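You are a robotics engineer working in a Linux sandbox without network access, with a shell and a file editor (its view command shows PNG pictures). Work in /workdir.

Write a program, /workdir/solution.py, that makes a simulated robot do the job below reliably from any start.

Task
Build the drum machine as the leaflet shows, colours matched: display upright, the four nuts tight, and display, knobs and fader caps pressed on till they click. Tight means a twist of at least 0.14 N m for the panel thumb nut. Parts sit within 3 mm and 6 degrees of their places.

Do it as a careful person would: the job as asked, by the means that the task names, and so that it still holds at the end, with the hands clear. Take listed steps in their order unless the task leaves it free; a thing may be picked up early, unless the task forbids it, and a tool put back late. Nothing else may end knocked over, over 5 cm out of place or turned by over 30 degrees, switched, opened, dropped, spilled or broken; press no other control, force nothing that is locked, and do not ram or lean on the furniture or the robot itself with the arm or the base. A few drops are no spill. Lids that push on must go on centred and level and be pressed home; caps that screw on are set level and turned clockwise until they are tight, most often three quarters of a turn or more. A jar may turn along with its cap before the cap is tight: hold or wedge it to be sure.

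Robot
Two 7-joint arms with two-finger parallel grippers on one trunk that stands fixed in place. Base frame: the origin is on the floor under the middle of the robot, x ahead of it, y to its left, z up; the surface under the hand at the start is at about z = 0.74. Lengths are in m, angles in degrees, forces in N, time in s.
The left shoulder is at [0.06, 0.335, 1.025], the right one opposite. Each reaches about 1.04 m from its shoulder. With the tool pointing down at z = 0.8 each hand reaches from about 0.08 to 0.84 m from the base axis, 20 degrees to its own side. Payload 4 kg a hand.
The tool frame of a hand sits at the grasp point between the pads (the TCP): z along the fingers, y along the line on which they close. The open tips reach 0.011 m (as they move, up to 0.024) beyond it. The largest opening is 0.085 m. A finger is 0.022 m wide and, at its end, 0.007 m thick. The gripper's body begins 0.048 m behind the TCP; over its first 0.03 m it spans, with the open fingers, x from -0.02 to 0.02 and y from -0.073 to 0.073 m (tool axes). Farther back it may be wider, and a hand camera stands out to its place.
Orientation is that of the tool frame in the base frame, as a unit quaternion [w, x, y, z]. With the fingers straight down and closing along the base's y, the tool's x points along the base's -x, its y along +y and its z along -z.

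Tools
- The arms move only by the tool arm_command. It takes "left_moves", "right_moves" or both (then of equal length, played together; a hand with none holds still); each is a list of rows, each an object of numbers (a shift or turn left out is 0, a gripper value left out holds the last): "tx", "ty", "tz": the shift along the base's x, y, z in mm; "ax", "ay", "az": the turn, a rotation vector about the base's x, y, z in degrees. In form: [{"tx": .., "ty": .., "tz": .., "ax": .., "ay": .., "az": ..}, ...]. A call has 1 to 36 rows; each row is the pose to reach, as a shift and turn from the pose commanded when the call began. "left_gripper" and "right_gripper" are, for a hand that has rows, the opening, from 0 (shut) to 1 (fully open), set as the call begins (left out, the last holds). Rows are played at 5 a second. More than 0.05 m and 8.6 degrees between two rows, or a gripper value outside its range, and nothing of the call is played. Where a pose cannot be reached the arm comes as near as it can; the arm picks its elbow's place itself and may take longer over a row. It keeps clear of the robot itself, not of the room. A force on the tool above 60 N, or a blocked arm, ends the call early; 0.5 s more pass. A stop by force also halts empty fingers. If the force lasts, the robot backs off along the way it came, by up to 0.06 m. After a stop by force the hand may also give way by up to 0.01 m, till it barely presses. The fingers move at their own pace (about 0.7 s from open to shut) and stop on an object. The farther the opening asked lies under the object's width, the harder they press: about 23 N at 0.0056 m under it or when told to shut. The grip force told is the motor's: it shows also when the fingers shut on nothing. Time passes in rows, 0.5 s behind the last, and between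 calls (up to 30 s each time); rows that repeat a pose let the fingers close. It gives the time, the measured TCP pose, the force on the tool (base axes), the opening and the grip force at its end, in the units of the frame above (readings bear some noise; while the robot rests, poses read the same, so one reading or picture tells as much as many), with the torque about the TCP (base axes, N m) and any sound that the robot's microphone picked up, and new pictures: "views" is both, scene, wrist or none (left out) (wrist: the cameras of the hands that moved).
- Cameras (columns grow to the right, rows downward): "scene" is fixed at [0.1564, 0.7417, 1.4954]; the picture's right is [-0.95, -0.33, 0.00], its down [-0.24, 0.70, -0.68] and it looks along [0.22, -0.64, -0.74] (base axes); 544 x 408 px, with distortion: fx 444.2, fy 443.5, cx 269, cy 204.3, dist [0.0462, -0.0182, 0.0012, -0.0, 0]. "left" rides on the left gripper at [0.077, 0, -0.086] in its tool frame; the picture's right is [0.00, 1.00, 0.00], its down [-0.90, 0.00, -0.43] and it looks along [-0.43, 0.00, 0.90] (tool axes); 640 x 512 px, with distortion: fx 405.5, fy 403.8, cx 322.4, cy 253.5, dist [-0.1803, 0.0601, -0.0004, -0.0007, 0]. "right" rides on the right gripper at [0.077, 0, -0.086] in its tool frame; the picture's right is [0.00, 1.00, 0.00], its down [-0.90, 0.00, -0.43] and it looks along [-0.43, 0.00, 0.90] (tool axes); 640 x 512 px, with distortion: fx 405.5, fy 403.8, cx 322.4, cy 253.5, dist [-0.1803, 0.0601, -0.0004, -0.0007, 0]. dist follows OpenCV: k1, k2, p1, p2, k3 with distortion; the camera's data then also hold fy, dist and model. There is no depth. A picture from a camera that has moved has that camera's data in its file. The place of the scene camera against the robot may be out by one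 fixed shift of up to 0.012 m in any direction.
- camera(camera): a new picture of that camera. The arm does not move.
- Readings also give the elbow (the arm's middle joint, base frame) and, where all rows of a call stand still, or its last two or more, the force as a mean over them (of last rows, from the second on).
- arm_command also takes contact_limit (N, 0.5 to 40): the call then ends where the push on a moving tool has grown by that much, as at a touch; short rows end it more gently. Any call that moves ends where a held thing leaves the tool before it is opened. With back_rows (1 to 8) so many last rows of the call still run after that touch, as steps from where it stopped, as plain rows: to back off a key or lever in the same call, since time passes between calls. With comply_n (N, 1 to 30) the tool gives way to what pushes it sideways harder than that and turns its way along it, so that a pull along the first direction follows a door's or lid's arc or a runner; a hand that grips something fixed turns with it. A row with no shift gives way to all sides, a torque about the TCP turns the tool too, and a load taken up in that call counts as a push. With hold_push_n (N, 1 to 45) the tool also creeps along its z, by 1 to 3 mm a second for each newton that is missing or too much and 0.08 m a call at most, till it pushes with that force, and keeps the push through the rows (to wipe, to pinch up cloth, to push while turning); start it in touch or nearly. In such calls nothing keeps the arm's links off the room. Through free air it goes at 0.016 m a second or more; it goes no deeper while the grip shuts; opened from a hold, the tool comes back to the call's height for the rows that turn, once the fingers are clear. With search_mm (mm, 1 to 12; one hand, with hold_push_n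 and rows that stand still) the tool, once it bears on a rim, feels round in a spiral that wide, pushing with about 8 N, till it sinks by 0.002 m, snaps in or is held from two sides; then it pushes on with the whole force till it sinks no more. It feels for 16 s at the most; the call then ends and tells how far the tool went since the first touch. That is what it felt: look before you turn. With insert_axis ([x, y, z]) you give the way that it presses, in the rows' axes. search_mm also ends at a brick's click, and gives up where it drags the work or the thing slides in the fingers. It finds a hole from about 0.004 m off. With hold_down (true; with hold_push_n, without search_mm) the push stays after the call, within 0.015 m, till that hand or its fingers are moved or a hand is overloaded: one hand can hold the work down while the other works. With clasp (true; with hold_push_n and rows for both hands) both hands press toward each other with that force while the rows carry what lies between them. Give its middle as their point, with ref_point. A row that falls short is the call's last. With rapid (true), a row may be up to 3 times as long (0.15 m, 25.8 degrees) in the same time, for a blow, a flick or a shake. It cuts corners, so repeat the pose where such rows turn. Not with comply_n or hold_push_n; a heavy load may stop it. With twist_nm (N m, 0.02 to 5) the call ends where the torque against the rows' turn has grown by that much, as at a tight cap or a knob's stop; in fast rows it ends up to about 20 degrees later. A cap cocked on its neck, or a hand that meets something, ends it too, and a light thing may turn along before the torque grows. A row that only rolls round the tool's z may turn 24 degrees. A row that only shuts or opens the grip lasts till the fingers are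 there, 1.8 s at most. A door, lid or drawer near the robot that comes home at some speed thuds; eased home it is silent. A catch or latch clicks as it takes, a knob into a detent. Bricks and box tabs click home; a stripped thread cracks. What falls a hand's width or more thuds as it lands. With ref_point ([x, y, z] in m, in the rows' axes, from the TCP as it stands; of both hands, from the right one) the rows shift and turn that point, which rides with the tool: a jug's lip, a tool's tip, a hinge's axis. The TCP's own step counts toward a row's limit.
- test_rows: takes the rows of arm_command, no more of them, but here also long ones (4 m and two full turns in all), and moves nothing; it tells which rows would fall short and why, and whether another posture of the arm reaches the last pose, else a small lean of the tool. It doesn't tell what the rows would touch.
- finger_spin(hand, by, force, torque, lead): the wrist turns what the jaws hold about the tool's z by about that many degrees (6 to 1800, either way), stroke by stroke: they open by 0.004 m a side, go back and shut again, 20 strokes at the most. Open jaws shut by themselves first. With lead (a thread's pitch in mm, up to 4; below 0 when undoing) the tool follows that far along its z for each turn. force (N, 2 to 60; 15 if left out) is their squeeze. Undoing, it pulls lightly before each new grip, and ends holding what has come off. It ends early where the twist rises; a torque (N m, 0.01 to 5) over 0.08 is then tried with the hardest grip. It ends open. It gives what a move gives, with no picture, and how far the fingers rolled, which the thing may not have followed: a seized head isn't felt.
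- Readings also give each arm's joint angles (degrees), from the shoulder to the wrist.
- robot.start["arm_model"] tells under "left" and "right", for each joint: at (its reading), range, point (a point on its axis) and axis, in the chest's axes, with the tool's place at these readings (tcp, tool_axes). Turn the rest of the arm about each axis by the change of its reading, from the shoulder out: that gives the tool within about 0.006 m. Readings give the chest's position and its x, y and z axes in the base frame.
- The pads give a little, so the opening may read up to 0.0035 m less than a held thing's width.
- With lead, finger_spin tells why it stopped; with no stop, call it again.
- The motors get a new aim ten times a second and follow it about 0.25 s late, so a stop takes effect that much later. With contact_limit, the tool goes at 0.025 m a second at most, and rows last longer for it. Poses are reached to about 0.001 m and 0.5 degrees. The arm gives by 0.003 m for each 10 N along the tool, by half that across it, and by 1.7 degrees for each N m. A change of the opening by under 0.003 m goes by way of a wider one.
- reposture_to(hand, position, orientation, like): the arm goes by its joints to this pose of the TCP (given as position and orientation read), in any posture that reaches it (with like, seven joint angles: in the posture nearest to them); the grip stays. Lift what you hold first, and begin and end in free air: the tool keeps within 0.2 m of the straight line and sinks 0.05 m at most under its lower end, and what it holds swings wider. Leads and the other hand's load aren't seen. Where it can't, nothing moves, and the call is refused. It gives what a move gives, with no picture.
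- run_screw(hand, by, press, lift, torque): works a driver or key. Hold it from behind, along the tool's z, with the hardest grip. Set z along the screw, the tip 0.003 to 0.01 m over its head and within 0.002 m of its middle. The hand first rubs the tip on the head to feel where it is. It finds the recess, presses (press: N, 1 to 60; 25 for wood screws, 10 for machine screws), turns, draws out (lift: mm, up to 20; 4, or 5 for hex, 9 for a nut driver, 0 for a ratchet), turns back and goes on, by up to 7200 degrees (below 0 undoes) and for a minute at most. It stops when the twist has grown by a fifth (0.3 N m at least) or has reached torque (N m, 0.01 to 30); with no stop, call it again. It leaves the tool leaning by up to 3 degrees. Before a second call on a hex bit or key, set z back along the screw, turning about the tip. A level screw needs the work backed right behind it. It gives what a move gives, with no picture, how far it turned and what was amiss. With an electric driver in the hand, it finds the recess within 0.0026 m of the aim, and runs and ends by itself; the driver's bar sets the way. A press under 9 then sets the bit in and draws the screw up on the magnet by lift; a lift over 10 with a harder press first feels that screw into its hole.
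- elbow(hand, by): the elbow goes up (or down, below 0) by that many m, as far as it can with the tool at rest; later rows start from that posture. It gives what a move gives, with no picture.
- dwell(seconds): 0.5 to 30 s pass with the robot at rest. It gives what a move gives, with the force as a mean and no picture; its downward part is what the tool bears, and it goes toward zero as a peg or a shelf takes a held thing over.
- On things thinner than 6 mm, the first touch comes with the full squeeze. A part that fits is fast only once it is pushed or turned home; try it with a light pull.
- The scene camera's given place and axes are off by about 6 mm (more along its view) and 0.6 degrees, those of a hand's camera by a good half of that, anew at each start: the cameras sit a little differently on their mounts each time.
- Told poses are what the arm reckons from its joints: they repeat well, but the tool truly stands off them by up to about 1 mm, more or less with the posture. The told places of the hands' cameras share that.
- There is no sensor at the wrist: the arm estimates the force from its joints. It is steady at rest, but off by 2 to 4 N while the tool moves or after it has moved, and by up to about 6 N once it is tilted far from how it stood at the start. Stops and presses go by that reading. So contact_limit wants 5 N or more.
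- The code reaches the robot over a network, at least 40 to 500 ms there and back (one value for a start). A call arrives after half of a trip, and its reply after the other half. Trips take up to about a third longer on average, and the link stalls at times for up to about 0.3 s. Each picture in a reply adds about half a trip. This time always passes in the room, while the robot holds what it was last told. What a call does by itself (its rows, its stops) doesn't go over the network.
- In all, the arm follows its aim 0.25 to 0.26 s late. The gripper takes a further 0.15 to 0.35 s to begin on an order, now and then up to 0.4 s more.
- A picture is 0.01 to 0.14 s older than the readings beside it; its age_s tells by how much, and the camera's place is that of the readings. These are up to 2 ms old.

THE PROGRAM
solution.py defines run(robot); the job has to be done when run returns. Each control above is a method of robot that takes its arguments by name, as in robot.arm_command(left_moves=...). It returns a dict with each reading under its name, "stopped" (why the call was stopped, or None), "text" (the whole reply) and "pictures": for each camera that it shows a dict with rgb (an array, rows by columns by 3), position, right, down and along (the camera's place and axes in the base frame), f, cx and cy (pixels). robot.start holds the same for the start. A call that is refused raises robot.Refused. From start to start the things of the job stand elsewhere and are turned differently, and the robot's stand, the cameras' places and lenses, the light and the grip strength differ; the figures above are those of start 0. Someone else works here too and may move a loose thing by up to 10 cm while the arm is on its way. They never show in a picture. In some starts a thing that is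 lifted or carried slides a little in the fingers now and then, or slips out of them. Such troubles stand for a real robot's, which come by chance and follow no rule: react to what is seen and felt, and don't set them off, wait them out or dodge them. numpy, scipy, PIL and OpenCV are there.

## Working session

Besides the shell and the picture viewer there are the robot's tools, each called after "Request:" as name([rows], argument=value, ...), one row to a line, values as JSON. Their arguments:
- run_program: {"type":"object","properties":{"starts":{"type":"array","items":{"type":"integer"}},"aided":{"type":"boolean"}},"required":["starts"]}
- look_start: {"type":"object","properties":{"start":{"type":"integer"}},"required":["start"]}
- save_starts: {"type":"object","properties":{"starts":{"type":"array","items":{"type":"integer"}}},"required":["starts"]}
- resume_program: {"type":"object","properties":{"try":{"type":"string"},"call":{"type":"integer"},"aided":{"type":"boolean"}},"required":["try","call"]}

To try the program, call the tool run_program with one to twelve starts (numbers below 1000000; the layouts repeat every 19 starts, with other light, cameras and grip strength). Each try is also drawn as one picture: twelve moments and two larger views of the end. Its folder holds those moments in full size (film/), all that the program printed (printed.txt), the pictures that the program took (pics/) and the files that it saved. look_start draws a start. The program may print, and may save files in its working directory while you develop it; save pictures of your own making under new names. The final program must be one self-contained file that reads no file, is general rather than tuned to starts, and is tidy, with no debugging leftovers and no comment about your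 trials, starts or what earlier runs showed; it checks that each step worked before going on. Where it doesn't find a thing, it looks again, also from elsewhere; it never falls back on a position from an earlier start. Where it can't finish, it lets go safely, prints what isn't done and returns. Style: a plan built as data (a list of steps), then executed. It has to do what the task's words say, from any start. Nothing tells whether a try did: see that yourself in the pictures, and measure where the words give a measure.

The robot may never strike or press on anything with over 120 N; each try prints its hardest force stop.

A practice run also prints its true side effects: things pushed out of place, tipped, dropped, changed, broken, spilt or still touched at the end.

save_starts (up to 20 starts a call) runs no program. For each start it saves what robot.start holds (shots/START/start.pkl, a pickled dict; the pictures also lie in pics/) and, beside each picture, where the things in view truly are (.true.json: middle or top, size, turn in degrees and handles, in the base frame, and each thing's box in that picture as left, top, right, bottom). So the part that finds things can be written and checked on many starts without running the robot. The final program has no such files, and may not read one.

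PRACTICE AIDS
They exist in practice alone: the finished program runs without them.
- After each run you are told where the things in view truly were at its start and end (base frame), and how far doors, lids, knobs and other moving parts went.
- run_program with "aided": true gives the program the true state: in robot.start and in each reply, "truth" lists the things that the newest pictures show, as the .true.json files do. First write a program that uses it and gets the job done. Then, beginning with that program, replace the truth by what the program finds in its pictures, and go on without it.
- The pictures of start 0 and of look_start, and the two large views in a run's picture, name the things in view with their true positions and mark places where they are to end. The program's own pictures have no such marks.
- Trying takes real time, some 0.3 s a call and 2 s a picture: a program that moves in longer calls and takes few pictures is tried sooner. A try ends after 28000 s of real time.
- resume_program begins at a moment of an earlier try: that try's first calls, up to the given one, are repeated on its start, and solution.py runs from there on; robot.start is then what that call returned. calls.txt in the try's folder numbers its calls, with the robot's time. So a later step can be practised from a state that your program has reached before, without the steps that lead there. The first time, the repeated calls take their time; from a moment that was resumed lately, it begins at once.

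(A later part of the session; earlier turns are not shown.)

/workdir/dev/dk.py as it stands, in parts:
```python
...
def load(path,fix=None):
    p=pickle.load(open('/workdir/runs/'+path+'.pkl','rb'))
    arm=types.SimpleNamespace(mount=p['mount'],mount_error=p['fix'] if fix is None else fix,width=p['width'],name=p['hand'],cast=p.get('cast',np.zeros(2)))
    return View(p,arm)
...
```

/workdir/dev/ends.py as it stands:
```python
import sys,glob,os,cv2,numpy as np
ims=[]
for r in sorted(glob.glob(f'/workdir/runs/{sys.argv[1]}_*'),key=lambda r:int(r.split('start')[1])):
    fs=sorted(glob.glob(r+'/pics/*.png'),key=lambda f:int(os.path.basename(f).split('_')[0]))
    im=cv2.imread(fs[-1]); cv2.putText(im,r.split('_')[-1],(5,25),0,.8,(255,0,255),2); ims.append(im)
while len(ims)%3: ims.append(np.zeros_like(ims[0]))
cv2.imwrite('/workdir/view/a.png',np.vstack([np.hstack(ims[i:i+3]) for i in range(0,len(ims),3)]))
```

```bash
cd /workdir; cat runs/046_start136/printed.txt | head -30; wc -l runs/046_start136/calls.txt; grep -n -i -E "thud|slip|left the|leaves|sound" runs/046_start136/calls.txt | head -20; head -c 1500 runs/046_start136/calls.txt; cd dev; python3 ends.py 046
```

```text
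fit the front left nut: what the hand held has slipped out
fit the rear right nut: no nut of that colour is in sight
fit the rear right nut: no nut of that colour is in sight
fit the rear right nut: no nut of that colour is in sight
fit the rear right nut: no nut of that colour is in sight
fit the rear right nut: no nut of that colour is in sight
fit the rear right nut: no nut of that colour is in sight
fit the rear right nut: no nut of that colour is in sight
fit the rear right nut: no nut of that colour is in sight
fit the rear right nut: no nut of that colour is in sight
fit the rear right nut: no nut of that colour is in sight
Not done: fit the rear right nut; fit the red knob; fit the yellow knob; fit the green knob; fit the blue knob; fit the left fader cap; fit the middle fader cap; fit the right fader cap
621 runs/046_start136/calls.txt
1 7.9 s arm_command
2 8.8 s arm_command
3 15.7 s arm_command
4 19.1 s arm_command
5 22.8 s arm_command
6 26.2 s arm_command
7 30.1 s arm_command
8 34.8 s arm_command
9 38.2 s arm_command
10 42.0 s arm_command
11 45.4 s arm_command
12 55.2 s arm_command
13 59.5 s arm_command
14 63.9 s arm_command
15 68.1 s arm_command
16 72.3 s arm_command
17 77.7 s arm_command
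18 82.2 s arm_command
19 86.4 s arm_command
20 90.8 s arm_command
21 95.0 s arm_command
22 99.2 s arm_command
23 105.9 s arm_command
24 109.4 s arm_command
25 111.8 s arm_command
26 114.5 s arm_command
27 119.2 s arm_command
28 122.3 s arm_command
29 124.1 s arm_command
30 125.4 s arm_command
31 129.1 s arm_command
32 130.6 s arm_command
33 133.4 s arm_command
34 135.0 s arm_command
35 136.7 s arm_command
36 140.7 s arm_command
37 143.0 s arm_command
38 146.5 s arm_command
39 150.8 s arm_command
40 153.4 s arm_command
41 160.0 s arm_command
42 163.1 s arm_command
43 164.5 s arm_command
44 165.6 s arm_command
45 169.1 s arm_command
46 172.0 s arm_command
47 173.3 s arm_command
48 174.9 s arm_command
49 179.9 s arm_command
50 182.6 s arm_command
51 189.9 s arm_command
52 192.7 s arm_command
53 193.9 s arm_command
54 195.0 s arm_command
55 199.1 s arm_command
56 202.2 s arm_command
57 203.8 s arm_command
58 205.4 s arm_command
59 209.5 s arm_command
60 213.7 s arm_command
61 220.0 s arm_command
62 223.1 s arm_command
63 224.4 s arm_command
64 225.4 s arm_command
65 229.0 s arm_command
66 231.8 s arm_command
67 233.1 s arm_
```

View /workdir/runs/046_start136/film.png

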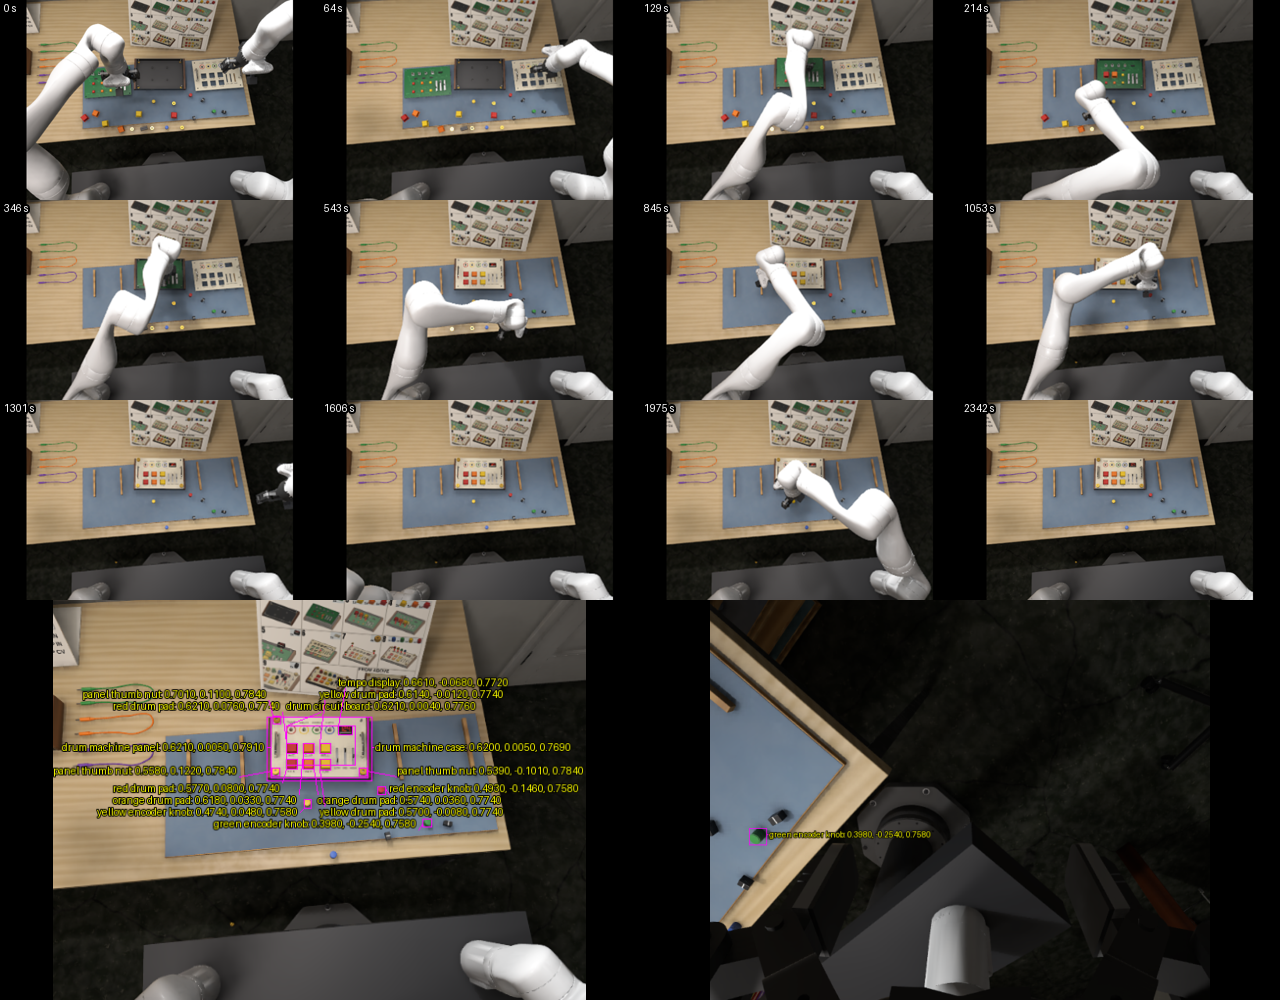

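View /workdir/dev/view/a.png

```text
The path /workdir/dev/view/a.png does not exist. Please provide a valid path.
```

```bash
cd /workdir; cat dev/crops.py; cat dev/pm.py; ls runs/046_start136/; python3 - <<'E'
import json,glob
for f in sorted(glob.glob('runs/046_start136/pics/*.json')):
    d=json.load(open(f))
    n=f.split('/')[-1]
    if 'true' in n: continue
    print(n, [round(x,3) for x in d['position']], d.get('time'))
E
```

```text
import sys,glob,os,json,cv2,numpy as np
run='040'
panel={110:(.531,.088,-90),111:(.541,-.007,-90),112:(.529,.088,-90),113:(.633,.038,-91),114:(.529,.041,-89.5),115:(.479,-.061,-90.5),
116:(.595,.095,-90),117:(.619,.006,-95),118:(.53,.138,-90),119:(.531,.091,-90),120:(.482,-.012,-90),121:(.53,.14,-90.7)}
spots={'nRL':(.072,.112,.79),'nFL':(-.072,.112,.79),'nFR':(-.072,-.112,.79),'nRR':(.072,-.112,.79),'kR':(.046,.074,.79),'kY':(.046,.040,.79),'kG':(.046,.006,.79),'kB':(.046,-.028,.79)}
rows=[]
for s,(x,y,a) in panel.items():
    r=f'/workdir/runs/{run}_start{s}'
    fs=sorted(glob.glob(r+'/pics/*.json'),key=lambda f:-int(os.path.basename(f).split('_')[0]))
    c,sn=np.cos(np.radians(a+90)),np.sin(np.radians(a+90))
    row=[]
    for name,(u,v,z) in spots.items():
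        p=np.array([x+c*u-sn*v,y+sn*u+c*v,z]); got=np.zeros((150,150,3),np.uint8)
        for f in fs:
            if 'scene' in f: continue
            d=json.load(open(f)); w=p-d['position']; q=np.array([w@d['right'],w@d['down'],w@d['along']])
            if not .05<q[2]<.3: continue
            K=np.array([[d['f'],0,d['cx']],[0,d['fy'],d['cy']],[0,0,1]])
            if np.hypot(*q[:2]/q[2])>.85: continue
            px=cv2.projectPoints(q[None],np.zeros(3),np.zeros(3),K,np.array(d['dist']))[0].ravel()
            if 30<px[0]<610 and 30<px[1]<270:
                im=cv2.imread(f[:-4]+'png'); h=int(d['f']*.022/q[2])
                got=cv2.resize(cv2.getRectSubPix(im,(2*h,2*h),tuple(map(float,px))),(150,150))
                cv2.putText(got,f"{s} {name} #{os.path.basename(f).split('_')[0]}",(2,12),0,.42,(255,0,255),1); break
        row.append(got)
    rows.append(np.hstack(row))
cv2.imwrite('/workdir/view/a.png',np.vstack(rows))
"""pm.py RUN n1 n2 ... : montage of pictures by number"""
import sys,glob,cv2,numpy as np
run=sys.argv[1]; ims=[]
for n in sys.argv[2:]:
    f=glob.glob(f'/workdir/runs/{run}/pics/{int(n):03d}_*.png')[0]
    im=cv2.imread(f); cv2.putText(im,f.split('/')[-1][:-4],(5,25),0,.8,(255,0,255),2); ims.append(im)
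while len(ims)%3: ims.append(np.zeros_like(ims[0]))
cv2.imwrite('/workdir/view/a.png',np.vstack([np.hstack(ims[i:i+3]) for i in range(0,len(ims),3)]))
calls.txt
film
film.png
pics
printed.txt
solution.py
000_left.json [0.439, 0.169, 1.077] None
000_right.json [0.427, -0.282, 1.137] None
000_scene.json [0.202, 0.049, 1.821] None
004_left.json [0.616, 0.138, 1.168] None
006_left.json [0.465, 0.14, 1.157] None
007_left.json [0.465, 0.43, 1.157] None
009_left.json [0.617, 0.43, 1.167] None
012_right.json [0.617, -0.141, 1.168] None
013_right.json [0.466, -0.14, 1.157] None
015_right.json [0.466, -0.429, 1.157] None
016_right.json [0.617, -0.43, 1.168] None
018_right.json [0.544, -0.25, 0.988] None
020_right.json [0.638, -0.178, 0.941] None
021_right.json [0.64, -0.298, 0.95] None
023_right.json [0.633, -0.371, 0.948] None
024_right.json [0.515, -0.399, 0.951] None
028_left.json [0.55, 0.339, 0.991] None
029_left.json [0.654, 0.395, 0.944] None
031_left.json [0.638, 0.277, 0.953] None
032_left.json [0.618, 0.207, 0.951] None
034_left.json [0.498, 0.198, 0.954] None
035_left.json [0.418, 0.053, 0.926] None
037_left.json [0.581, -0.065, 0.965] None
038_left.json [0.688, -0.039, 0.964] None
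040_left.json [0.66, 0.067, 0.964] None
041_left.json [0.671, 0.286, 0.919] None
046_left.json [0.691, 0.003, 0.901] None
048_left.json [0.691, 0.003, 0.899] None
051_left.json [0.69, 0.004, 0.919] None
053_left.json [0.659, 0.069, 0.978] None
054_left.json [0.685, -0.037, 0.978] None
055_left.json [0.581, -0.064, 0.979] None
057_left.json [0.372, -0.124, 0.898] None
058_left.json [0.472, -0.036, 0.899] None
059_left.json [0.471, -0.062, 0.917] None
064_left.json [0.696, 0.069, 0.912] None
068_left.json [0.697, 0.068, 0.931] None
069_left.json [0.477, 0.277, 0.899] None
071_left.json [0.474, 0.409, 0.899] None
072_left.json [0.506, 0.31, 0.916] None
077_left.json [0.611, -0.047, 0.913] None
081_left.json [0.611, -0.046, 0.93] None
082_left.json [0.418, 0.049, 0.899] None
083_left.json [0.484, 0.164, 0.898] None
085_left.json [0.408, 0.051, 0.917] None
090_left.json [0.609, -0.09, 0.913] None
093_left.json [0.607, -0.09, 0.93] None
094_left.json [0.467, 0.338, 0.899] None
096_left.json [0.445, 0.468, 0.898] None
097_left.json [0.479, 0.446, 0.917] None
102_left.json [0.652, 0.072, 0.912] None
105_left.json [0.653, 0.072, 0.931] None
106_left.json [0.357, 0.143, 0.89] None
108_left.json [0.407, 0.266, 0.89] None
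112_right.json [0.276, 0.281, 0.903] None
116_right.json [0.579, 0.111, 0.913] None
120_right.json [0.58, 0.111, 0.932] None
122_left.json [0.411, 0.225, 0.898] None
124_left.json [0.427, 0.357, 0.899] None
125_left.json [0.374, 0.375, 0.916] None
129_left.json [0.577, 0.067, 0.913] None
133_left.json [0.575, 0.066, 0.931] None
136_right.json [0.417, 0.1, 0.89] None
138_right.json [0.306, 0.172, 0.89] None
139_right.json [0.272, 0.068, 0.89] None
142_right.json [0.329, 0.181, 0.906] None
150_right.json [0.447, 0.1, 0.915] None
151_right.json [0.387, 0.107, 0.901] None
152_right.json [0.483, 0.016, 0.901] None
153_right.json [0.389, -0.04, 0.901] None
156_right.json [0.267, 0.117, 0.819] None
164_right.json [0.437, -0.04, 0.925] None
165_right.json [0.389, 0.084, 0.902] None
166_right.json [0.483, -0.01, 0.901] None
167_right.json [0.475, 0.048, 0.913] None
171_right.json [0.667, 0.007, 0.91] None
177_right.json [0.668, 0.007, 0.918] None
178_right.json [0.581, 0.07, 0.965] None
179_right.json [0.687, 0.043, 0.965] None
180_right.json [0.661, -0.062, 0.966] None
181_right.json [0.668, -0.293, 0.919] None
186_right.json [0.692, 0.005, 0.915] None
187_right.json [0.692, 0.005, 0.913] None
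190_right.json [0.692, 0.004, 0.944] None
191_right.json [0.661, -0.062, 0.994] None
192_right.json [0.687, 0.044, 0.994] None
193_right.json [0.582, 0.07, 0.994] None
197_left.json [0.467, -0.031, 0.898] None
198_left.json [0.544, 0.079, 0.899] None
199_left.json [0.406, -0.081, 0.89] None
200_left.json [0.294, -0.153, 0.891] None
202_left.json [0.326, -0.161, 0.903] None
206_left.json [0.765, 0.066, 0.923] None
209_left.json [0.765, 0.065, 0.944] None
210_left.json [0.765, 0.066, 0.941] None
249_left.json [0.776, 0.099, 0.942] None
250_left.json [0.414, 0.089, 0.89] None
251_left.json [0.323, -0.007, 0.891] None
253_left.json [0.258, -0.075, 0.812] None
260_left.json [0.335, -0.019, 1.066] None
261_left.json [0.444, -0.013, 1.066] None
262_left.json [0.438, 0.096, 1.066] None
263_left.json [0.408, 0.202, 0.889] None
264_left.json [0.339, 0.088, 0.89] None
265_left.json [0.268, 0.147, 0.904] None
270_left.json [0.5, 0.069, 0.923] None
275_left.json [0.493, 0.075, 0.944] None
276_left.json [0.489, 0.088, 0.941] None
318_left.json [0.631, 0.098, 0.94] None
319_left.json [0.438, -0.131, 0.898] None
320_left.json [0.531, -0.036, 0.899] None
321_left.json [0.529, -0.078, 0.912] None
326_left.json [0.614, -0.127, 0.923] None
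329_left.json [0.612, -0.127, 0.943] None
330_left.json [0.603, -0.145, 0.941] None
368_left.json [0.545, -0.18, 0.94] None
371_right.json [0.503, -0.071, 0.899] None
372_right.json [0.555, -0.194, 0.899] None
373_right.json [0.451, -0.311, 0.898] None
375_right.json [0.422, -0.181, 0.898] None
376_right.json [0.311, 0.063, 0.89] None
377_right.json [0.411, -0.024, 0.89] None
378_right.json [0.709, -0.185, 1.066] None
379_right.json [0.755, -0.087, 1.066] None
380_right.json [0.658, -0.04, 1.065] None
381_right.json [0.645, -0.189, 1.168] None
382_right.json [0.496, -0.19, 1.157] None
383_right.json [0.495, -0.48, 1.157] None
384_right.json [0.647, -0.48, 1.168] None
386_left.json [0.646, 0.09, 1.168] None
387_left.json [0.495, 0.091, 1.157] None
388_left.json [0.495, 0.381, 1.157] None
389_left.json [0.646, 0.38, 1.168] None
392_right.json [0.399, 0.064, 0.899] None
393_right.json [0.526, 0.103, 0.899] None
394_right.json [0.437, -0.188, 0.895] None
395_right.json [0.37, -0.072, 0.895] None
396_right.json [0.479, -0.132, 0.898] None
397_right.json [0.52, -0.259, 0.899] None
398_right.json [0.434, -0.369, 0.899] None
399_right.json [0.424, -0.236, 0.898] None
400_right.json [0.699, 0.033, 0.927] None
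401_right.json [0.624, 0.143, 0.927] None
403_left.json [0.663, 0.135, 1.067] None
404_left.json [0.7, 0.033, 1.066] None
406_left.json [0.597, -0.004, 1.066] None
407_left.json [0.283, -0.061, 1.066] None
408_left.json [0.39, -0.072, 1.066] None
409_left.json [0.402, 0.036, 1.066] None
410_left.json [0.359, 0.343, 1.065] None
411_left.json [0.417, 0.25, 1.066] None
412_left.json [0.323, 0.193, 1.066] None
415_right.json [0.354, -0.368, 1.066] None
416_right.json [0.419, -0.281, 1.066] None
417_right.json [0.331, -0.216, 1.065] None
418_right.json [0.659, -0.04, 1.066] None
419_right.json [0.757, -0.087, 1.066] None
420_right.json [0.71, -0.185, 1.066] None
421_right.json [0.597, -0.09, 1.168] None
422_right.json [0.445, -0.089, 1.157] None
423_right.json [0.445, -0.38, 1.157] None
425_right.json [0.597, -0.379, 1.168] None
427_left.json [0.597, 0.19, 1.168] None
428_left.json [0.445, 0.19, 1.157] None
429_left.json [0.446, 0.48, 1.157] None
430_left.json [0.597, 0.48, 1.168] None
432_right.json [0.549, 0.025, 0.914] None
433_right.json [0.459, 0.123, 0.914] None
434_right.json [0.284, 0.04, 1.066] None
435_right.json [0.393, 0.046, 1.066] None
436_right.json [0.4, -0.062, 1.066] None
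437_right.json [0.411, 0.235, 1.066] None
438_right.json [0.374, 0.338, 1.066] None
439_right.json [0.272, 0.3, 1.066] None
440_right.json [0.331, -0.216, 1.066] None
441_right.json [0.418, -0.281, 1.066] None
443_right.json [0.353, -0.367, 1.066] None
444_right.json [0.71, -0.186, 1.067] None
445_right.json [0.756, -0.086, 1.066] None
446_right.json [0.658, -0.041, 1.066] None
447_right.json [0.616, -0.139, 1.168] None
448_right.json [0.465, -0.139, 1.157] None
449_right.json [0.465, -0.429, 1.157] None
450_right.json [0.617, -0.43, 1.167] None
453_left.json [0.616, 0.141, 1.167] None
454_left.json [0.465, 0.141, 1.157] None
455_left.json [0.465, 0.431, 1.158] None
456_left.json [0.616, 0.431, 1.168] None
458_right.json [0.486, -0.028, 0.914] None
459_right.json [0.536, 0.094, 0.914] None
462_left.json [0.688, 0.132, 0.898] None
463_left.json [0.716, 0.262, 0.899] None
464_left.json [0.608, 0.256, 0.899] None
465_left.json [0.68, 0.279, 1.066] None
466_left.json [0.74, 0.189, 1.066] None
467_left.json [0.649, 0.13, 1.066] None
468_left.json [0.282, -0.06, 1.066] None
469_left.json [0.39, -0.072, 1.066] None
470_left.json [0.402, 0.037, 1.066] None
471_left.json [0.359, 0.343, 1.066] None
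472_left.json [0.417, 0.25, 1.066] None
473_left.json [0.324, 0.194, 1.066] None
475_right.json [0.353, -0.367, 1.066] None
476_right.json [0.418, -0.281, 1.066] None
477_right.json [0.331, -0.216, 1.066] None
478_right.json [0.659, -0.042, 1.066] None
479_right.json [0.757, -0.088, 1.066] None
480_right.json [0.709, -0.186, 1.066] None
481_right.json [0.646, -0.189, 1.168] None
483_right.json [0.495, -0.191, 1.157] None
484_right.json [0.495, -0.48, 1.157] None
485_right.json [0.646, -0.48, 1.168] None
487_left.json [0.646, 0.09, 1.168] None
488_left.json [0.495, 0.09, 1.157] None
489_left.json [0.495, 0.38, 1.158] None
490_left.json [0.646, 0.38, 1.168] None
492_right.json [0.459, 0.123, 0.899] None
493_right.json [0.549, 0.025, 0.899] None
494_right.json [0.625, -0.012, 0.928] None
495_right.json [0.69, 0.104, 0.928] None
497_left.json [0.591, -0.004, 1.066] None
498_left.json [0.694, 0.033, 1.066] None
499_left.json [0.657, 0.135, 1.066] None
503_right.json [0.654, 0.039, 0.928] None
504_right.json [0.574, 0.145, 0.928] None
505_right.json [0.537, 0.13, 1.066] None
506_right.json [0.645, 0.116, 1.066] None
507_right.json [0.63, 0.007, 1.067] None
508_right.json [0.4, -0.063, 1.066] None
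509_right.json [0.394, 0.045, 1.065] None
510_right.json [0.285, 0.039, 1.066] None
513_right.json [0.272, 0.3, 1.066] None
514_right.json [0.375, 0.338, 1.066] None
515_right.json [0.412, 0.235, 1.066] None
516_right.json [0.355, -0.368, 1.065] None
517_right.json [0.418, -0.281, 1.066] None
518_right.json [0.331, -0.216, 1.066] None
519_right.json [0.659, -0.04, 1.066] None
520_right.json [0.757, -0.087, 1.065] None
521_right.json [0.71, -0.184, 1.065] None
522_right.json [0.596, -0.09, 1.168] None
523_right.json [0.446, -0.089, 1.157] None
524_right.json [0.445, -0.379, 1.157] None
526_right.json [0.597, -0.379, 1.167] None
529_left.json [0.596, 0.191, 1.168] None
530_left.json [0.445, 0.19, 1.157] None
531_left.json [0.445, 0.48, 1.157] None
532_left.json [0.597, 0.481, 1.168] None
534_right.json [0.401, 0.065, 0.899] None
535_right.json [0.527, 0.106, 0.9] None
536_right.json [0.4, -0.063, 1.065] None
537_right.json [0.393, 0.046, 1.066] None
538_right.json [0.284, 0.039, 1.066] None
539_right.json [0.272, 0.301, 1.066] None
540_right.json [0.374, 0.338, 1.066] None
541_right.json [0.411, 0.235, 1.065] None
542_right.json [0.354, -0.367, 1.066] None
543_right.json [0.418, -0.28, 1.066] None
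544_right.json [0.33, -0.216, 1.067] None
545_right.json [0.658, -0.041, 1.066] None
546_right.json [0.757, -0.088, 1.066] None
548_right.json [0.71, -0.186, 1.066] None
549_right.json [0.617, -0.139, 1.168] None
550_right.json [0.465, -0.14, 1.157] None
551_right.json [0.465, -0.43, 1.157] None
552_right.json [0.616, -0.429, 1.168] None
555_left.json [0.616, 0.141, 1.168] None
556_left.json [0.465, 0.14, 1.157] None
557_left.json [0.465, 0.431, 1.157] None
558_left.json [0.616, 0.43, 1.168] None
560_right.json [0.548, 0.025, 0.914] None
561_right.json [0.459, 0.123, 0.914] None
563_left.json [0.602, 0.153, 0.899] None
564_left.json [0.732, 0.182, 0.898] None
565_left.json [0.641, 0.13, 1.065] None
566_left.json [0.734, 0.188, 1.066] None
567_left.json [0.674, 0.28, 1.066] None
568_left.json [0.401, 0.037, 1.067] None
569_left.json [0.39, -0.071, 1.066] None
571_left.json [0.282, -0.061, 1.066] None
572_left.json [0.324, 0.193, 1.066] None
573_left.json [0.417, 0.25, 1.066] None
574_left.json [0.359, 0.343, 1.066] None
576_right.json [0.353, -0.367, 1.066] None
577_right.json [0.418, -0.28, 1.067] None
578_right.json [0.33, -0.216, 1.065] None
581_right.json [0.659, -0.04, 1.066] None
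582_right.json [0.756, -0.087, 1.066] None
583_right.json [0.71, -0.185, 1.067] None
584_right.json [0.647, -0.189, 1.167] None
585_right.json [0.496, -0.19, 1.157] None
586_right.json [0.495, -0.479, 1.157] None
587_right.json [0.646, -0.479, 1.168] None
589_left.json [0.646, 0.09, 1.168] None
590_left.json [0.495, 0.09, 1.157] None
591_left.json [0.495, 0.381, 1.157] None
592_left.json [0.646, 0.381, 1.168] None
594_right.json [0.401, 0.065, 0.915] None
595_right.json [0.527, 0.105, 0.915] None
597_right.json [0.284, 0.039, 1.066] None
598_right.json [0.394, 0.045, 1.066] None
599_right.json [0.4, -0.063, 1.066] None
600_right.json [0.411, 0.235, 1.066] None
601_right.json [0.375, 0.338, 1.067] None
602_right.json [0.273, 0.301, 1.065] None
603_right.json [0.331, -0.216, 1.066] None
604_right.json [0.418, -0.28, 1.066] None
605_right.json [0.354, -0.368, 1.066] None
606_right.json [0.71, -0.186, 1.066] None
607_right.json [0.756, -0.087, 1.066] None
608_right.json [0.659, -0.041, 1.066] None
609_right.json [0.596, -0.089, 1.168] None
610_right.json [0.445, -0.089, 1.157] None
611_right.json [0.446, -0.379, 1.157] None
612_right.json [0.596, -0.38, 1.168] None
614_left.json [0.596, 0.19, 1.168] None
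615_left.json [0.445, 0.19, 1.157] None
616_left.json [0.445, 0.481, 1.157] None
617_left.json [0.597, 0.481, 1.167] None
619_right.json [0.459, 0.124, 0.899] None
620_right.json [0.549, 0.025, 0.9] None
621_right.json [0.4, -0.063, 1.065] None
622_right.json [0.392, 0.046, 1.066] None
624_right.json [0.284, 0.04, 1.066] None
625_right.json [0.272, 0.301, 1.066] None
626_right.json [0.374, 0.337, 1.066] None
627_right.json [0.411, 0.235, 1.066] None
628_right.json [0.354, -0.368, 1.066] None
629_right.json [0.418, -0.28, 1.066] None
630_right.json [0.33, -0.216, 1.066] None
631_right.json [0.659, -0.041, 1.066] None
632_right.json [0.757, -0.089, 1.067] None
633_right.json [0.71, -0.185, 1.066] None
634_right.json [0.616, -0.14, 1.168] None
635_right.json [0.465, -0.14, 1.157] None
636_right.json [0.465, -0.43, 1.157] None
637_right.json [0.617, -0.43, 1.168] None
640_left.json [0.616, 0.14, 1.168] None
641_left.json [0.465, 0.141, 1.157] None
642_left.json [0.465, 0.43, 1.157] None
643_left.json [0.617, 0.431, 1.167] None
645_right.json [0.4, 0.066, 0.899] None
646_right.json [0.528, 0.105, 0.899] None
647_right.json [0.581, -0.263, 0.899] None
648_right.json [0.547, -0.134, 0.899] None
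649_right.json [0.507, -0.135, 1.067] None
651_right.json [0.602, -0.189, 1.066] None
652_right.json [0.547, -0.283, 1.066] None
653_right.json [0.4, -0.062, 1.067] None
654_right.json [0.393, 0.045, 1.066] None
655_right.json [0.284, 0.039, 1.066] None
656_right.json [0.272, 0.301, 1.066] None
657_right.json [0.375, 0.337, 1.066] None
658_right.json [0.411, 0.236, 1.066] None
659_right.json [0.353, -0.368, 1.066] None
660_right.json [0.418, -0.28, 1.066] None
661_right.json [0.33, -0.216, 1.066] None
662_right.json [0.659, -0.041, 1.066] None
663_right.json [0.757, -0.088, 1.066] None
664_right.json [0.71, -0.186, 1.066] None
665_right.json [0.647, -0.19, 1.167] None
666_right.json [0.495, -0.19, 1.157] None
667_right.json [0.495, -0.48, 1.157] None
668_right.json [0.647, -0.48, 1.168] None
670_left.json [0.646, 0.09, 1.168] None
671_left.json [0.495, 0.09, 1.157] None
672_left.json [0.495, 0.381, 1.157] None
673_left.json [0.647, 0.38, 1.167] None
675_right.json [0.459, 0.123, 0.914] None
676_right.json [0.549, 0.025, 0.914] None
677_right.json [0.4, -0.062, 1.066] None
678_right.json [0.392, 0.045, 1.067] None
679_right.json [0.285, 0.039, 1.066] None
681_right.json [0.273, 0.301, 1.067] None
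682_right.json [0.375, 0.337, 1.066] None
683_right.json [0.411, 0.235, 1.066] None
684_right.json [0.354, -0.368, 1.066] None
685_right.json [0.418, -0.281, 1.066] None
686_right.json [0.331, -0.216, 1.066] None
```

```bash
cd /workdir; sed -n 1290,1760p solution.py
```

```text
        count = int(max(gap(start, end)[0] / 0.045, 20 * gap(start, between(0.05))[1] / 8)) + 1
        return [between(k / count) for k in range(count + 1)]

    def path(self, poses, stride):
        path, last = [], self.aim
        for pose in poses:
            distance, angle = gap(last, pose)
            only_roll = distance < 5e-4 and last[:3, 2] @ pose[:3, 2] > 1 - 1e-7
            count = int(max(1, np.ceil(distance / stride), np.ceil(angle / (22 if only_roll else 8.4))))
            path += [blend(last, pose, (k + 1) / count) for k in range(count)]
            last = pose
        return path

    def rows(self, path):
        rows, last = [], np.zeros(3)
        for pose in path:
            spin = turn_vector(pose[:3, :3] @ self.aim[:3, :3].T)
            last = min(spin, spin - 360 * unit(spin), key=lambda option: np.linalg.norm(option - last))
            rows.append(dict(zip(("tx", "ty", "tz", "ax", "ay", "az"), np.r_[(pose[:3, 3] - self.aim[:3, 3]) / MM, last].tolist())))
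        return rows

    def go(self, *poses, width=None, stride=0.048, look=False, **options):
        """Moves through the poses; gives the reason for a stop, or None."""
        path, stop = self.path(poses or [self.aim], stride), None
        while path and not stop:
            part, path = path[:36], path[36:]
            order = {f"{self.name}_moves": self.rows(part)}
            if width is not None:
                order[f"{self.name}_gripper"] = float(np.clip(width / STROKE, 0, 1))
            if look and not path:
                order["views"] = "wrist"
            self.call("arm_command", **order, **options)
            stop = self.follow(part[-1], "hold_push_n" in options)
        return stop

    def follow(self, wanted, pressing):
        """Keeps track of the commanded pose, round which the readings scatter; gives the reason for a stop, or None."""
        distance, angle = gap(wanted, self.pose)
        short = not pressing and (distance > (0.009 if self.steady else 0.02) or angle > 4)
        stop = self.reply["stopped"] or (FELL_SHORT if short else None)
        if stop or pressing:
            self.aim, self.steady = self.pose, 0
        elif np.linalg.norm(self.force) > 7:
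            self.aim = wanted
        else:
            self.steady = 1 if distance > 0.002 or angle > 1 else min(self.steady + 1, 6)
            self.aim = nudge(wanted, twist_of(inverse(wanted) @ self.pose) / self.steady)
        return stop

    def move(self, *poses, **options):
        """Moves through free air."""
        stop = self.go(*poses, **options)
        if stop:
            raise Setback(stop)

    def feel(self, *poses, stride=0.005):
        """Moves slowly through the poses till it touches something."""
        for _ in range(2):
            stop = self.go(*poses, stride=stride, contact_limit=9)
            poses = poses[-1:]
            if not stop or gap(self.pose, poses[0])[0] < 0.0015:
                break

    def push(self, force, **options):
        """Presses along the tool with this force."""
        self.go(*[self.aim] * 8, hold_push_n=force, **options)

    def view(self):
        return View(self.reply["pictures"][self.name], self)

    def look(self, pose, **options):
        """Moves to the pose, comes to rest and takes a picture."""
        self.move(pose, pose, pose, look=True, **options)
        return self.view()

    def roll(self, by, **options):
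        """Rolls the tool about its z, clockwise as seen from behind; gives the reason for a stop, or None."""
        count = int(abs(by) / 21) + 1
        return self.go(*(self.aim @ frame(turn(Z, by * (k + 1) / count)) for k in range(count)), **options)

    def wind_back(self):
        """Rolls the open jaws back as far as the wrist goes."""
        self.roll(-ROLL_END - self.side * self.joints[6])

    def stroke(self, opening):
        """Turns what lies between the open jaws as far as the wrist goes, and opens them; gives the angle, or 0 if it resists."""
        self.wind_back()
        self.move(width=0)
        by = min(ROLL_END - self.side * self.joints[6], 2 * ROLL_END)
        stop = self.roll(by, twist_nm=STIFF)
        self.move(width=opening)
        return 0 if stop else by

    def spin(self, torque):
        """Screws on by a short stroke what lies between the open jaws; gives the angle, and whether the twist rose to the torque."""
        if self.side * self.joints[6] > ROLL_END - SHORT_STROKE - 25:
            self.wind_back()
        self.call("finger_spin", hand=self.name, by=SHORT_STROKE, force=25, torque=torque, lead=THREAD_PITCH)
        self.aim, self.steady, stop = self.pose, 0, self.reply["stopped"]
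        if stop and "twist" not in stop:
            raise Setback(stop)
        return abs(self.reply["fingers rolled"]), bool(stop)


# ---------------------------------------------------------------- getting about, and looking

class Rig:
    """Both arms at the bench. One works at a time; the other waits at its side."""

    def __init__(self, robot):
        self.bench = Bench()
        self.arms = [Arm(robot, name) for name in HANDS]
        self.parked, self.overview = set(), []
        self.offsets = itertools.cycle([(0.0, 0.0), (0.03, -0.05), (-0.02, 0.05)])
        self.studied, self.decoys = [], []      # places that were looked at closely, and those where nothing was
        self.shunned = []                       # tool poses at which a grip has failed

    def raised(self, pose, extra=0.0):
        """The pose raised till the hand and what it holds clear everything on the mat."""
        lowest = min(carry(pose, points)[:, 2].min() for points in finger_skins(20))
        return shift(z=max(0.0, self.bench.ceiling + 0.02 + extra - lowest)) @ pose

    def overhead(self, arm, pose, extra=0.0):
        """The pose raised, and drawn back from the leaflet and from the ends of the arm's reach."""
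        pose = self.raised(pose, extra)
        if self.bench.mat and pose[2, 3] < self.bench.table + 0.28:
            farthest = max(pose[0, 3], arm.wrist(pose)[0] - 0.05)
            pose = shift(x=min(0.0, self.bench.mat.pose[0, 3] + 0.10 - farthest)) @ pose
        return arm.at_ease(pose)

    def way_over(self, arm, pose, joints):
        """Poses that lead up from where the hand is, and straight over everything to above the pose."""
        way = arm.route(self.overhead(arm, arm.aim), self.overhead(arm, pose), joints)
        return [self.raised(arm.aim), *(self.overhead(arm, step) for step in way)]

    def swing_over(self, arm, pose, joints):
        """Takes the hand above the pose by the joints, or straight if they find no way; gives the reason for a stop, or None."""
        swing = partial(arm.swing_to, self.overhead(arm, pose, 0.06), joints)
        stop = arm.go(self.raised(arm.aim), self.overhead(arm, arm.aim, 0.06))
        if stop in (None, FELL_SHORT):
            stop = swing()
        if stop == FELL_SHORT:
            stop = arm.go(*self.way_over(arm, pose, joints))
        return swing() if stop == FELL_SHORT else stop

    def travel(self, arm, pose, **options):
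        """Takes the hand up, over everything, and straight down to the pose."""
        joints = arm.posture(pose)
        if joints is None:
            raise Setback("the place is out of reach")
        ending = [self.raised(pose)] * 2 + [blend(self.raised(pose), pose, 0.6)] + [pose] * 3
        stop = FELL_SHORT
        if arm.is_plain(arm.joints) and arm.is_plain(joints):
            stop = arm.go(*self.way_over(arm, pose, joints), *ending, **options)
        if stop == FELL_SHORT:
            stop = self.swing_over(arm, pose, joints) or arm.go(*ending, **options)
        if stop:
            arm.barred.append(arm.wrist(pose))
            raise Setback(stop)

    def lift_bars(self):
        """Lets the arms try again for the places that they have not got to."""
        for arm in self.arms:
            arm.barred.clear()

    def park(self, arm):
        """Takes the hand to the arm's own side, with the elbow out of the other arm's way."""
        if arm not in self.parked:
            pose = downward((0.30, 0.58 * arm.side, self.bench.table + 0.29), 180 + 45 * arm.side)
            self.travel(arm, pose)
            if arm.joints[2] > 30:
                arm.swing_to(pose, arm.posture(pose))
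            self.parked.add(arm)

    def look_from(self, arm, pose, width=None):
        """Takes this hand to the pose, with the other out of the way, and gives its picture."""
        for other in self.arms:
            if other is not arm:
                self.park(other)
        self.parked.discard(arm)
        self.travel(arm, pose, width=width, look=True)
        return arm.view()

    def arms_for(self, *points):
        """The arms, the best one for working at these points first."""
        def strain(arm):
            stretches = np.array([arm.stretch(downward(point + Z * 0.03)) for point in points])
            return 100 * np.maximum(np.abs(stretches - 0.485) - 0.215, 0).sum() + 0.5 * (arm in self.parked) + stretches.mean()
        return sorted(self.arms, key=strain)

    def outlooks(self, point, distance, rolls, arms):
        """An arm, and poses of it that differ by a roll of the wrist and show the point from as many sides."""
        relief = Relief(self.bench)
        for lean, arm, extra in itertools.product((0, -10, 10, -20, 20, -30, 30, -40), arms, (0, 0.02, 0.04, 0.07)):
            middle = downward(point, arm.facing(point), lean) @ shift(z=-distance - extra)
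            sense = 1 if arm.side * arm.joints[6] * rolls[0] > 0 else -1
            poses = [middle @ frame(turn(Z, sense * roll)) for roll in rolls]
            if all(arm.posture(pose) is not None and relief.clearance(pose, STROKE) > 0.012 for pose in poses):
                return arm, poses
        raise Setback("no hand can look at that place")

    def look_round(self, point, distance, rolls, arms):
        """Pictures of the point from several sides, each taken when it is asked for."""
        arm, poses = self.outlooks(point, distance, rolls, arms)
        yield self.look_from(arm, poses[0], STROKE)
        for pose in poses[1:]:
            yield arm.look(pose)

    def survey(self):
        """Takes pictures of the whole working area, each time from a little elsewhere, and finds the large things in them."""
        self.overview, offset = [], next(self.offsets)
        for arm in sorted(self.arms, key=lambda arm: arm in self.parked):
            views = []
            for x, y in ((0.66, 0.14), (0.36, 0.14), (0.36, 0.43), (0.66, 0.43)):
                point = np.array([x + offset[0], arm.side * y + offset[1], self.bench.table])
                views.append(self.look_from(arm, arm.at_ease(arm.vantage(point, 0.43, 180, 0 if x < 0.5 else -20)), STROKE))
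            arm.cast = find_cast(views)
            self.overview += views
        self.bench.find_table(self.overview)
        loose = [kind for kind in (BOARD, PANEL, CASE) if self.bench.large.get(kind) not in self.bench.assembly]
        for kind in loose:
            self.bench.find_large(kind, self.overview)
        deck = self.bench.deck
        if not any(deck.spans(self.bench.large[kind].place, 0.05) for kind in loose):
            self.bench.find_large(deck.kind, self.overview)

    def take_stock(self):
        """Notes where small parts lie in the pictures of the last survey."""
        for view in self.overview:
            view.refresh()
        self.bench.find_table(self.overview)
        self.bench.find_large(self.bench.deck.kind, self.overview)
        self.bench.spot_parts(self.overview, *AREA, 0.002)

    def tune_camera(self, hand):
        """Calibrates that hand's camera on the board or the panel, whichever lies nearer."""
        arm = self.arms[HANDS.index(hand)]
        thing = min((self.bench.large[kind] for kind in RAILS), key=lambda thing: np.linalg.norm(thing.place - arm.shoulder))
        point, views = thing.pose[:3, 3], []
        for roll, distance, pitch in ((-135, 0.14, 0), (-70, 0.12, 15), (0, 0.09, -12), (70, 0.10, 0), (135, 0.13, 15)):
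            poses = [downward(point, arm.facing(point), lean) @ frame(turn(Z, roll) @ turn(Y, -pitch)) @ shift(z=-distance)
                     for lean in (0, -10, -20, -30)]
            views += [self.look_from(arm, pose, STROKE) for pose in [pose for pose in poses if arm.posture(pose) is not None][:1]]
        fits = [hunt(view, thing.kind.shape, thing.pose) for view in views]
        good = [(view, pose) for view, (pose, score) in zip(views, fits) if score > 0.45]
        if len(good) < 3 or max(gap(pose, good[0][1])[0] for _, pose in good) > 0.035:
            self.survey()
            raise Setback(f"the {thing.kind.name} is not where it was")
        height = self.bench.mat.pose[2, 3] - RAILS[thing.kind].shape.corners[:, 2].min()
        thing.pose = calibrate(arm, [view for view, _ in good], thing.kind.shape, [pose for _, pose in good], height)
        self.bench.rests[thing.kind].pose = level(thing.pose)

    def measure(self, thing, arms):
        """Looks at a large thing from opposite sides, to learn just where it is now, and where the case under it is."""
        case = self.bench.large[CASE]
        for again in (False, True):
            views = list(self.look_round(thing.pose[:3, 3], 0.13, (-90, 0, 90), arms))
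            if self.bench.follow(thing, views, 0.04):
                if thing not in self.bench.assembly and case.spans(thing.place):
                    self.bench.follow(case, views, 0.01)
                return
            if not again:
                self.survey()
        raise Setback(f"the {thing.kind.name} cannot be made out")

    def search_near(self, point):
        """Looks for small parts round a place where one was moved or dropped."""
        views = list(self.look_round(np.r_[point[:2], self.bench.table], 0.24, (-90, 0, 90), self.arms_for(point)))
        self.bench.spot_parts(views, point[:2] - 0.17, point[:2] + 0.17, 0.0015)

    def search_edge(self):
        """Looks from the sides at the table's near edge, where a dark part hardly shows against the floor behind it."""
        for along in (0, -0.28, 0.28):
            self.search_near(carry(self.bench.mat.pose, (along, -0.19, 0)))

    def study(self, patch, arms):
        """Looks closely at a patch of colour. Gives the part that lies there, which is then known, or None."""
        views, place, deck = [], patch.place, self.bench.deck
        earlier = sum(np.linalg.norm(place - other) < 0.015 for other in self.studied)
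        rolls, distance = ((-60, 60, 150), (-125, -5, 115))[earlier % 2], (0.055, 0.07)[earlier // 2 % 2]
        self.studied.append(place)
        self.decoys.append(place)
        for view in self.look_round(place, distance, rolls, arms):
            views.append(view)
            if len(views) > 1:
                if deck.spans(place):
                    self.bench.follow(deck, views, 0.005)
                part, sure = Sighting(self.bench, views, patch).recognise()
                if sure:
                    break
        self.bench.parts.remove(patch)
        if part:
            self.decoys.pop()
            self.bench.parts = [other for other in self.bench.parts if other.fitted or np.linalg.norm(other.place - part.place) > 0.01]
            self.bench.parts.append(part)
        self.bench.spot_parts(views, place[:2] - 0.06, place[:2] + 0.06, 0.0012)
        if part is None and sure:
            self.decoys.pop()
            self.search_near(place)
            self.decoys.append(place)
        return part

    def suspect(self, place, like):
        """Notes that a part like this one may be at the place, unless something loose was seen there."""
        self.decoys.clear()
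        if all(part.fitted or part is like or np.linalg.norm((part.place - place)[:2]) > 0.012 for part in self.bench.parts):
            self.bench.parts.append(Thing(None, shift(*place), like.colour, like.breadth))

    def reconsider(self, colour):
        """Gives up what the loose parts of this colour were taken for, and which patches were found empty."""
        self.decoys.clear()
        for part in self.bench.parts:
            if part.colour == colour and not part.fitted:
                part.blur()

    def is_decoy(self, part):
        """Whether this is a patch at which close looks from all sides have found nothing."""
        return part.kind is None and sum(np.linalg.norm(part.place - decoy) < 0.008 for decoy in self.decoys) > 1

    def candidates(self, kind, colour, goal, leeway):
        """The loose parts and patches that may be such a part, the likeliest and nearest first."""
        def unlikeness(part):
            if part.kind:
                return -1 if part.kind is kind and part.colour == colour else np.inf
            if self.is_decoy(part):
                return np.inf
            off_colour = 0 if part.colour == colour else 0.5 if part.colour in kind.accents else 2
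            return 3 * abs(np.log(part.breadth / np.sqrt(kind.size[:2].prod()))) + off_colour

        parts = [part for part in self.bench.parts if not part.fitted and unlikeness(part) < leeway]
        return sorted(parts, key=lambda part: unlikeness(part) + np.linalg.norm(part.place - goal))

    def find(self, kind, colour, goal):
        """A loose part of this kind and colour, looked at closely. Looks again, and from elsewhere, till there is one."""
        anew = [self.survey, self.take_stock, partial(self.reconsider, colour)]
        for leeway, actions in ((1.3, []), (2.5, []), (2.5, [partial(self.search_near, goal)]), (6, anew), (6, [self.search_edge])):
            for action in actions:
                action()
            for _ in range(10):
                parts = self.candidates(kind, colour, goal, leeway)
                if not parts:
                    break
                if parts[0].kind:
                    return parts[0]
                self.study(parts[0], self.arms_for(parts[0].place, goal))
        raise Setback(f"no {kind.name} of that colour is in sight")

    def lettering(self, case):
        """Whether the wall that is the front one in this pose of the case bears the name."""
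        first, last, y, z = NAME_ON_CASE
        wall = carry(case, at_height(np.c_[np.arange(first, last, 0.5), np.full(2 * (last - first), y)], z))
        before = wall.mean(0) - 0.05 * case[:3, 1]
        for view in self.look_round(before, 0.075, (-130, -40, 40, 130), self.arms_for(before)):
            if unit(view.eye - wall.mean(0)) @ -case[:3, 1] > 0.3 and view.shows(wall).mean() > 0.7:
                light = view.sample(view.balanced[1], view.project(wall[view.shows(wall)])[None])[0]
                return np.median(np.ptp(np.lib.stride_tricks.sliding_window_view(light, 14), axis=1)) > 0.22
        raise Setback("the wall of the case cannot be seen")


# ---------------------------------------------------------------- choosing hand and grip

STANDOFF, HOVER = 0.05, 0.032       # how far off the hand looks before it takes a thing, and before it seats one
SPARE, TIGHT_SPARE = 0.008, 0.0045  # how much wider than the thing the jaws stand
LEAST_ROOM, LONGEST_DROP = 0.0008, 0.0045
STEEPEST, MOST_LEAN = 56, 10        # how far the hand may lean with a small part, and with board or panel
HOLDS = [(depth * MM, slide * MM) for depth in (5, 3, 1.5, -1) for slide in (0, 3, -3, 6, -6)]


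@dataclass(eq=False)
class Grip:
    pose: np.ndarray        # of the tool, in the thing's frame
    width: float            # between the jaws when they hold
    span: float             # of all that they have to pass
    cost: float = 0.0


@dataclass
class Visit:
    """The hand at one pose."""
    cost: float
    opening: float
    roll: float


@dataclass
class Move:
    thing: Thing
    arm: Arm
    grip: Grip
    take: Visit
    give: Visit
    goal: np.ndarray
    seating: bool
    lifted: bool = False

    def holds_at(self, width):
        least = max(0.0012, self.grip.width - 0.003) if self.seating else 0.008
        return least < width < self.grip.span + 0.002

    @property
    def cost(self):
        rolling = abs(self.take.roll - self.arm.joints[6]) + abs(self.give.roll - self.take.roll)
        return self.grip.cost + self.take.cost + self.give.cost + rolling / 300


@cache
def square_grips(kind):
    """The grips from above with which a thing can go into its place. Board and panel allow a lean, which adds to the reach."""
    ways = [(0, 0.0)] + [(0, 0.0025)] * (kind in SMALL_KINDS)
    ways += [(lean, 0.011 * np.sin(np.radians(abs(lean))) - 0.0008) for lean in (5, -5, MOST_LEAN, -MOST_LEAN) if kind in RAILS]
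    best = next(iter(kind.grips.values()))
    return [Grip(frame(turn(Z, spin) @ DOWN @ turn(Y, lean), np.array(kind.tips) * MM + Z * lift) @ shift(z=-tip_reach(width)),
                 width, width, 600 * lift + 0.13 * abs(lean) + (width != best))
            for spin, width in kind.grips.items() for lean, lift in ways]


@cache
def slanted_holds(kind, upward):
    """Ways to hold a small part and lay it flat, with its z up (1), level (0) or down (-1).

    Each is the tool's rotation in the part's frame, the width between the jaws, and the part's rotation as it then lies.
    """
    jaws = [(turn(Z, spin) @ DOWN, width) for spin, width in kind.grips.items()]
    jaws += [(turn(X, side) @ DOWN, kind.size[2]) for side in (-90, 90)]
    found = []
    for (base, width), quarter in itertools.product(jaws, range(0, 360, 90)):
        lying = DOWN @ turn(Y, quarter) @ base.T
        if round(lying[2, 2]) == upward:
            found += [(base @ turn(Y, lean - quarter), width, lying) for lean in np.arange(-45, 53, 7.5)]
    return found


def rough_holds(kind, pose):
    """Ways to hold a small part from above however it lies, across each of its narrowest widths."""
    lying, found = pose[:3, :3], []
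    for lean in (0, 15, -15, 30, -30, 45, -45):
        rots = [lying.T @ downward(np.zeros(3), yaw, lean)[:3, :3] for yaw in range(0, 360, 15)]
        widths = [np.ptp(kind.shape.corners @ rot[:, 1]) for rot in rots]
        found += [(rot, width, lying) for rot, width in zip(rots, widths) if width < min(widths) + 0.009]
    return sorted(found, key=lambda hold: round(hold[1], 3))


def slanted_grips(kind, rot, width, lying):
    """Grips in this direction, the deepest first, each with the part's pose over the spot where it is let go.

    The fingers keep off a flange, or else take a good length of it.
    """
    corners = kind.shape.corners
    across = corners @ rot[:, 1]
    centre = kind.core + rot[:, 1] * ((across.max() + across.min()) / 2 - kind.core @ rot[:, 1])
    flange = kind.shape.points[np.abs((kind.shape.points - centre) @ rot[:, 1]) > width / 2 + 0.0015]
    laid = frame(lying, -lying @ kind.middle)
    foot = carry(laid, corners)[:, 2].min()
    for depth, slide in HOLDS:
        grip = Grip(frame(rot, centre + rot @ [slide, 0, depth - tip_reach(width)]), width, np.ptp(across))
        x, _, z = carry(inverse(grip.pose), flange).T
        inside = np.minimum(0.011 - np.abs(x), tip_reach(width) - z)
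        tips = carry(laid @ grip.pose, finger_skins(round(width / MM))[0])[:, 2].min()
        drop = max(0.0005, foot - tips + 1.5 * LEAST_ROOM)
        if drop < LONGEST_DROP and ((inside < -0.0008).all() or (inside > 0.001).mean() > 0.3):
            yield grip, shift(z=drop - foot) @ laid


def lean_of(tool):
    return 180 - tilt(tool)


class Planner:
    """Plans the way of one thing to its place, by way of stops on the mat where no single grip will do.
```

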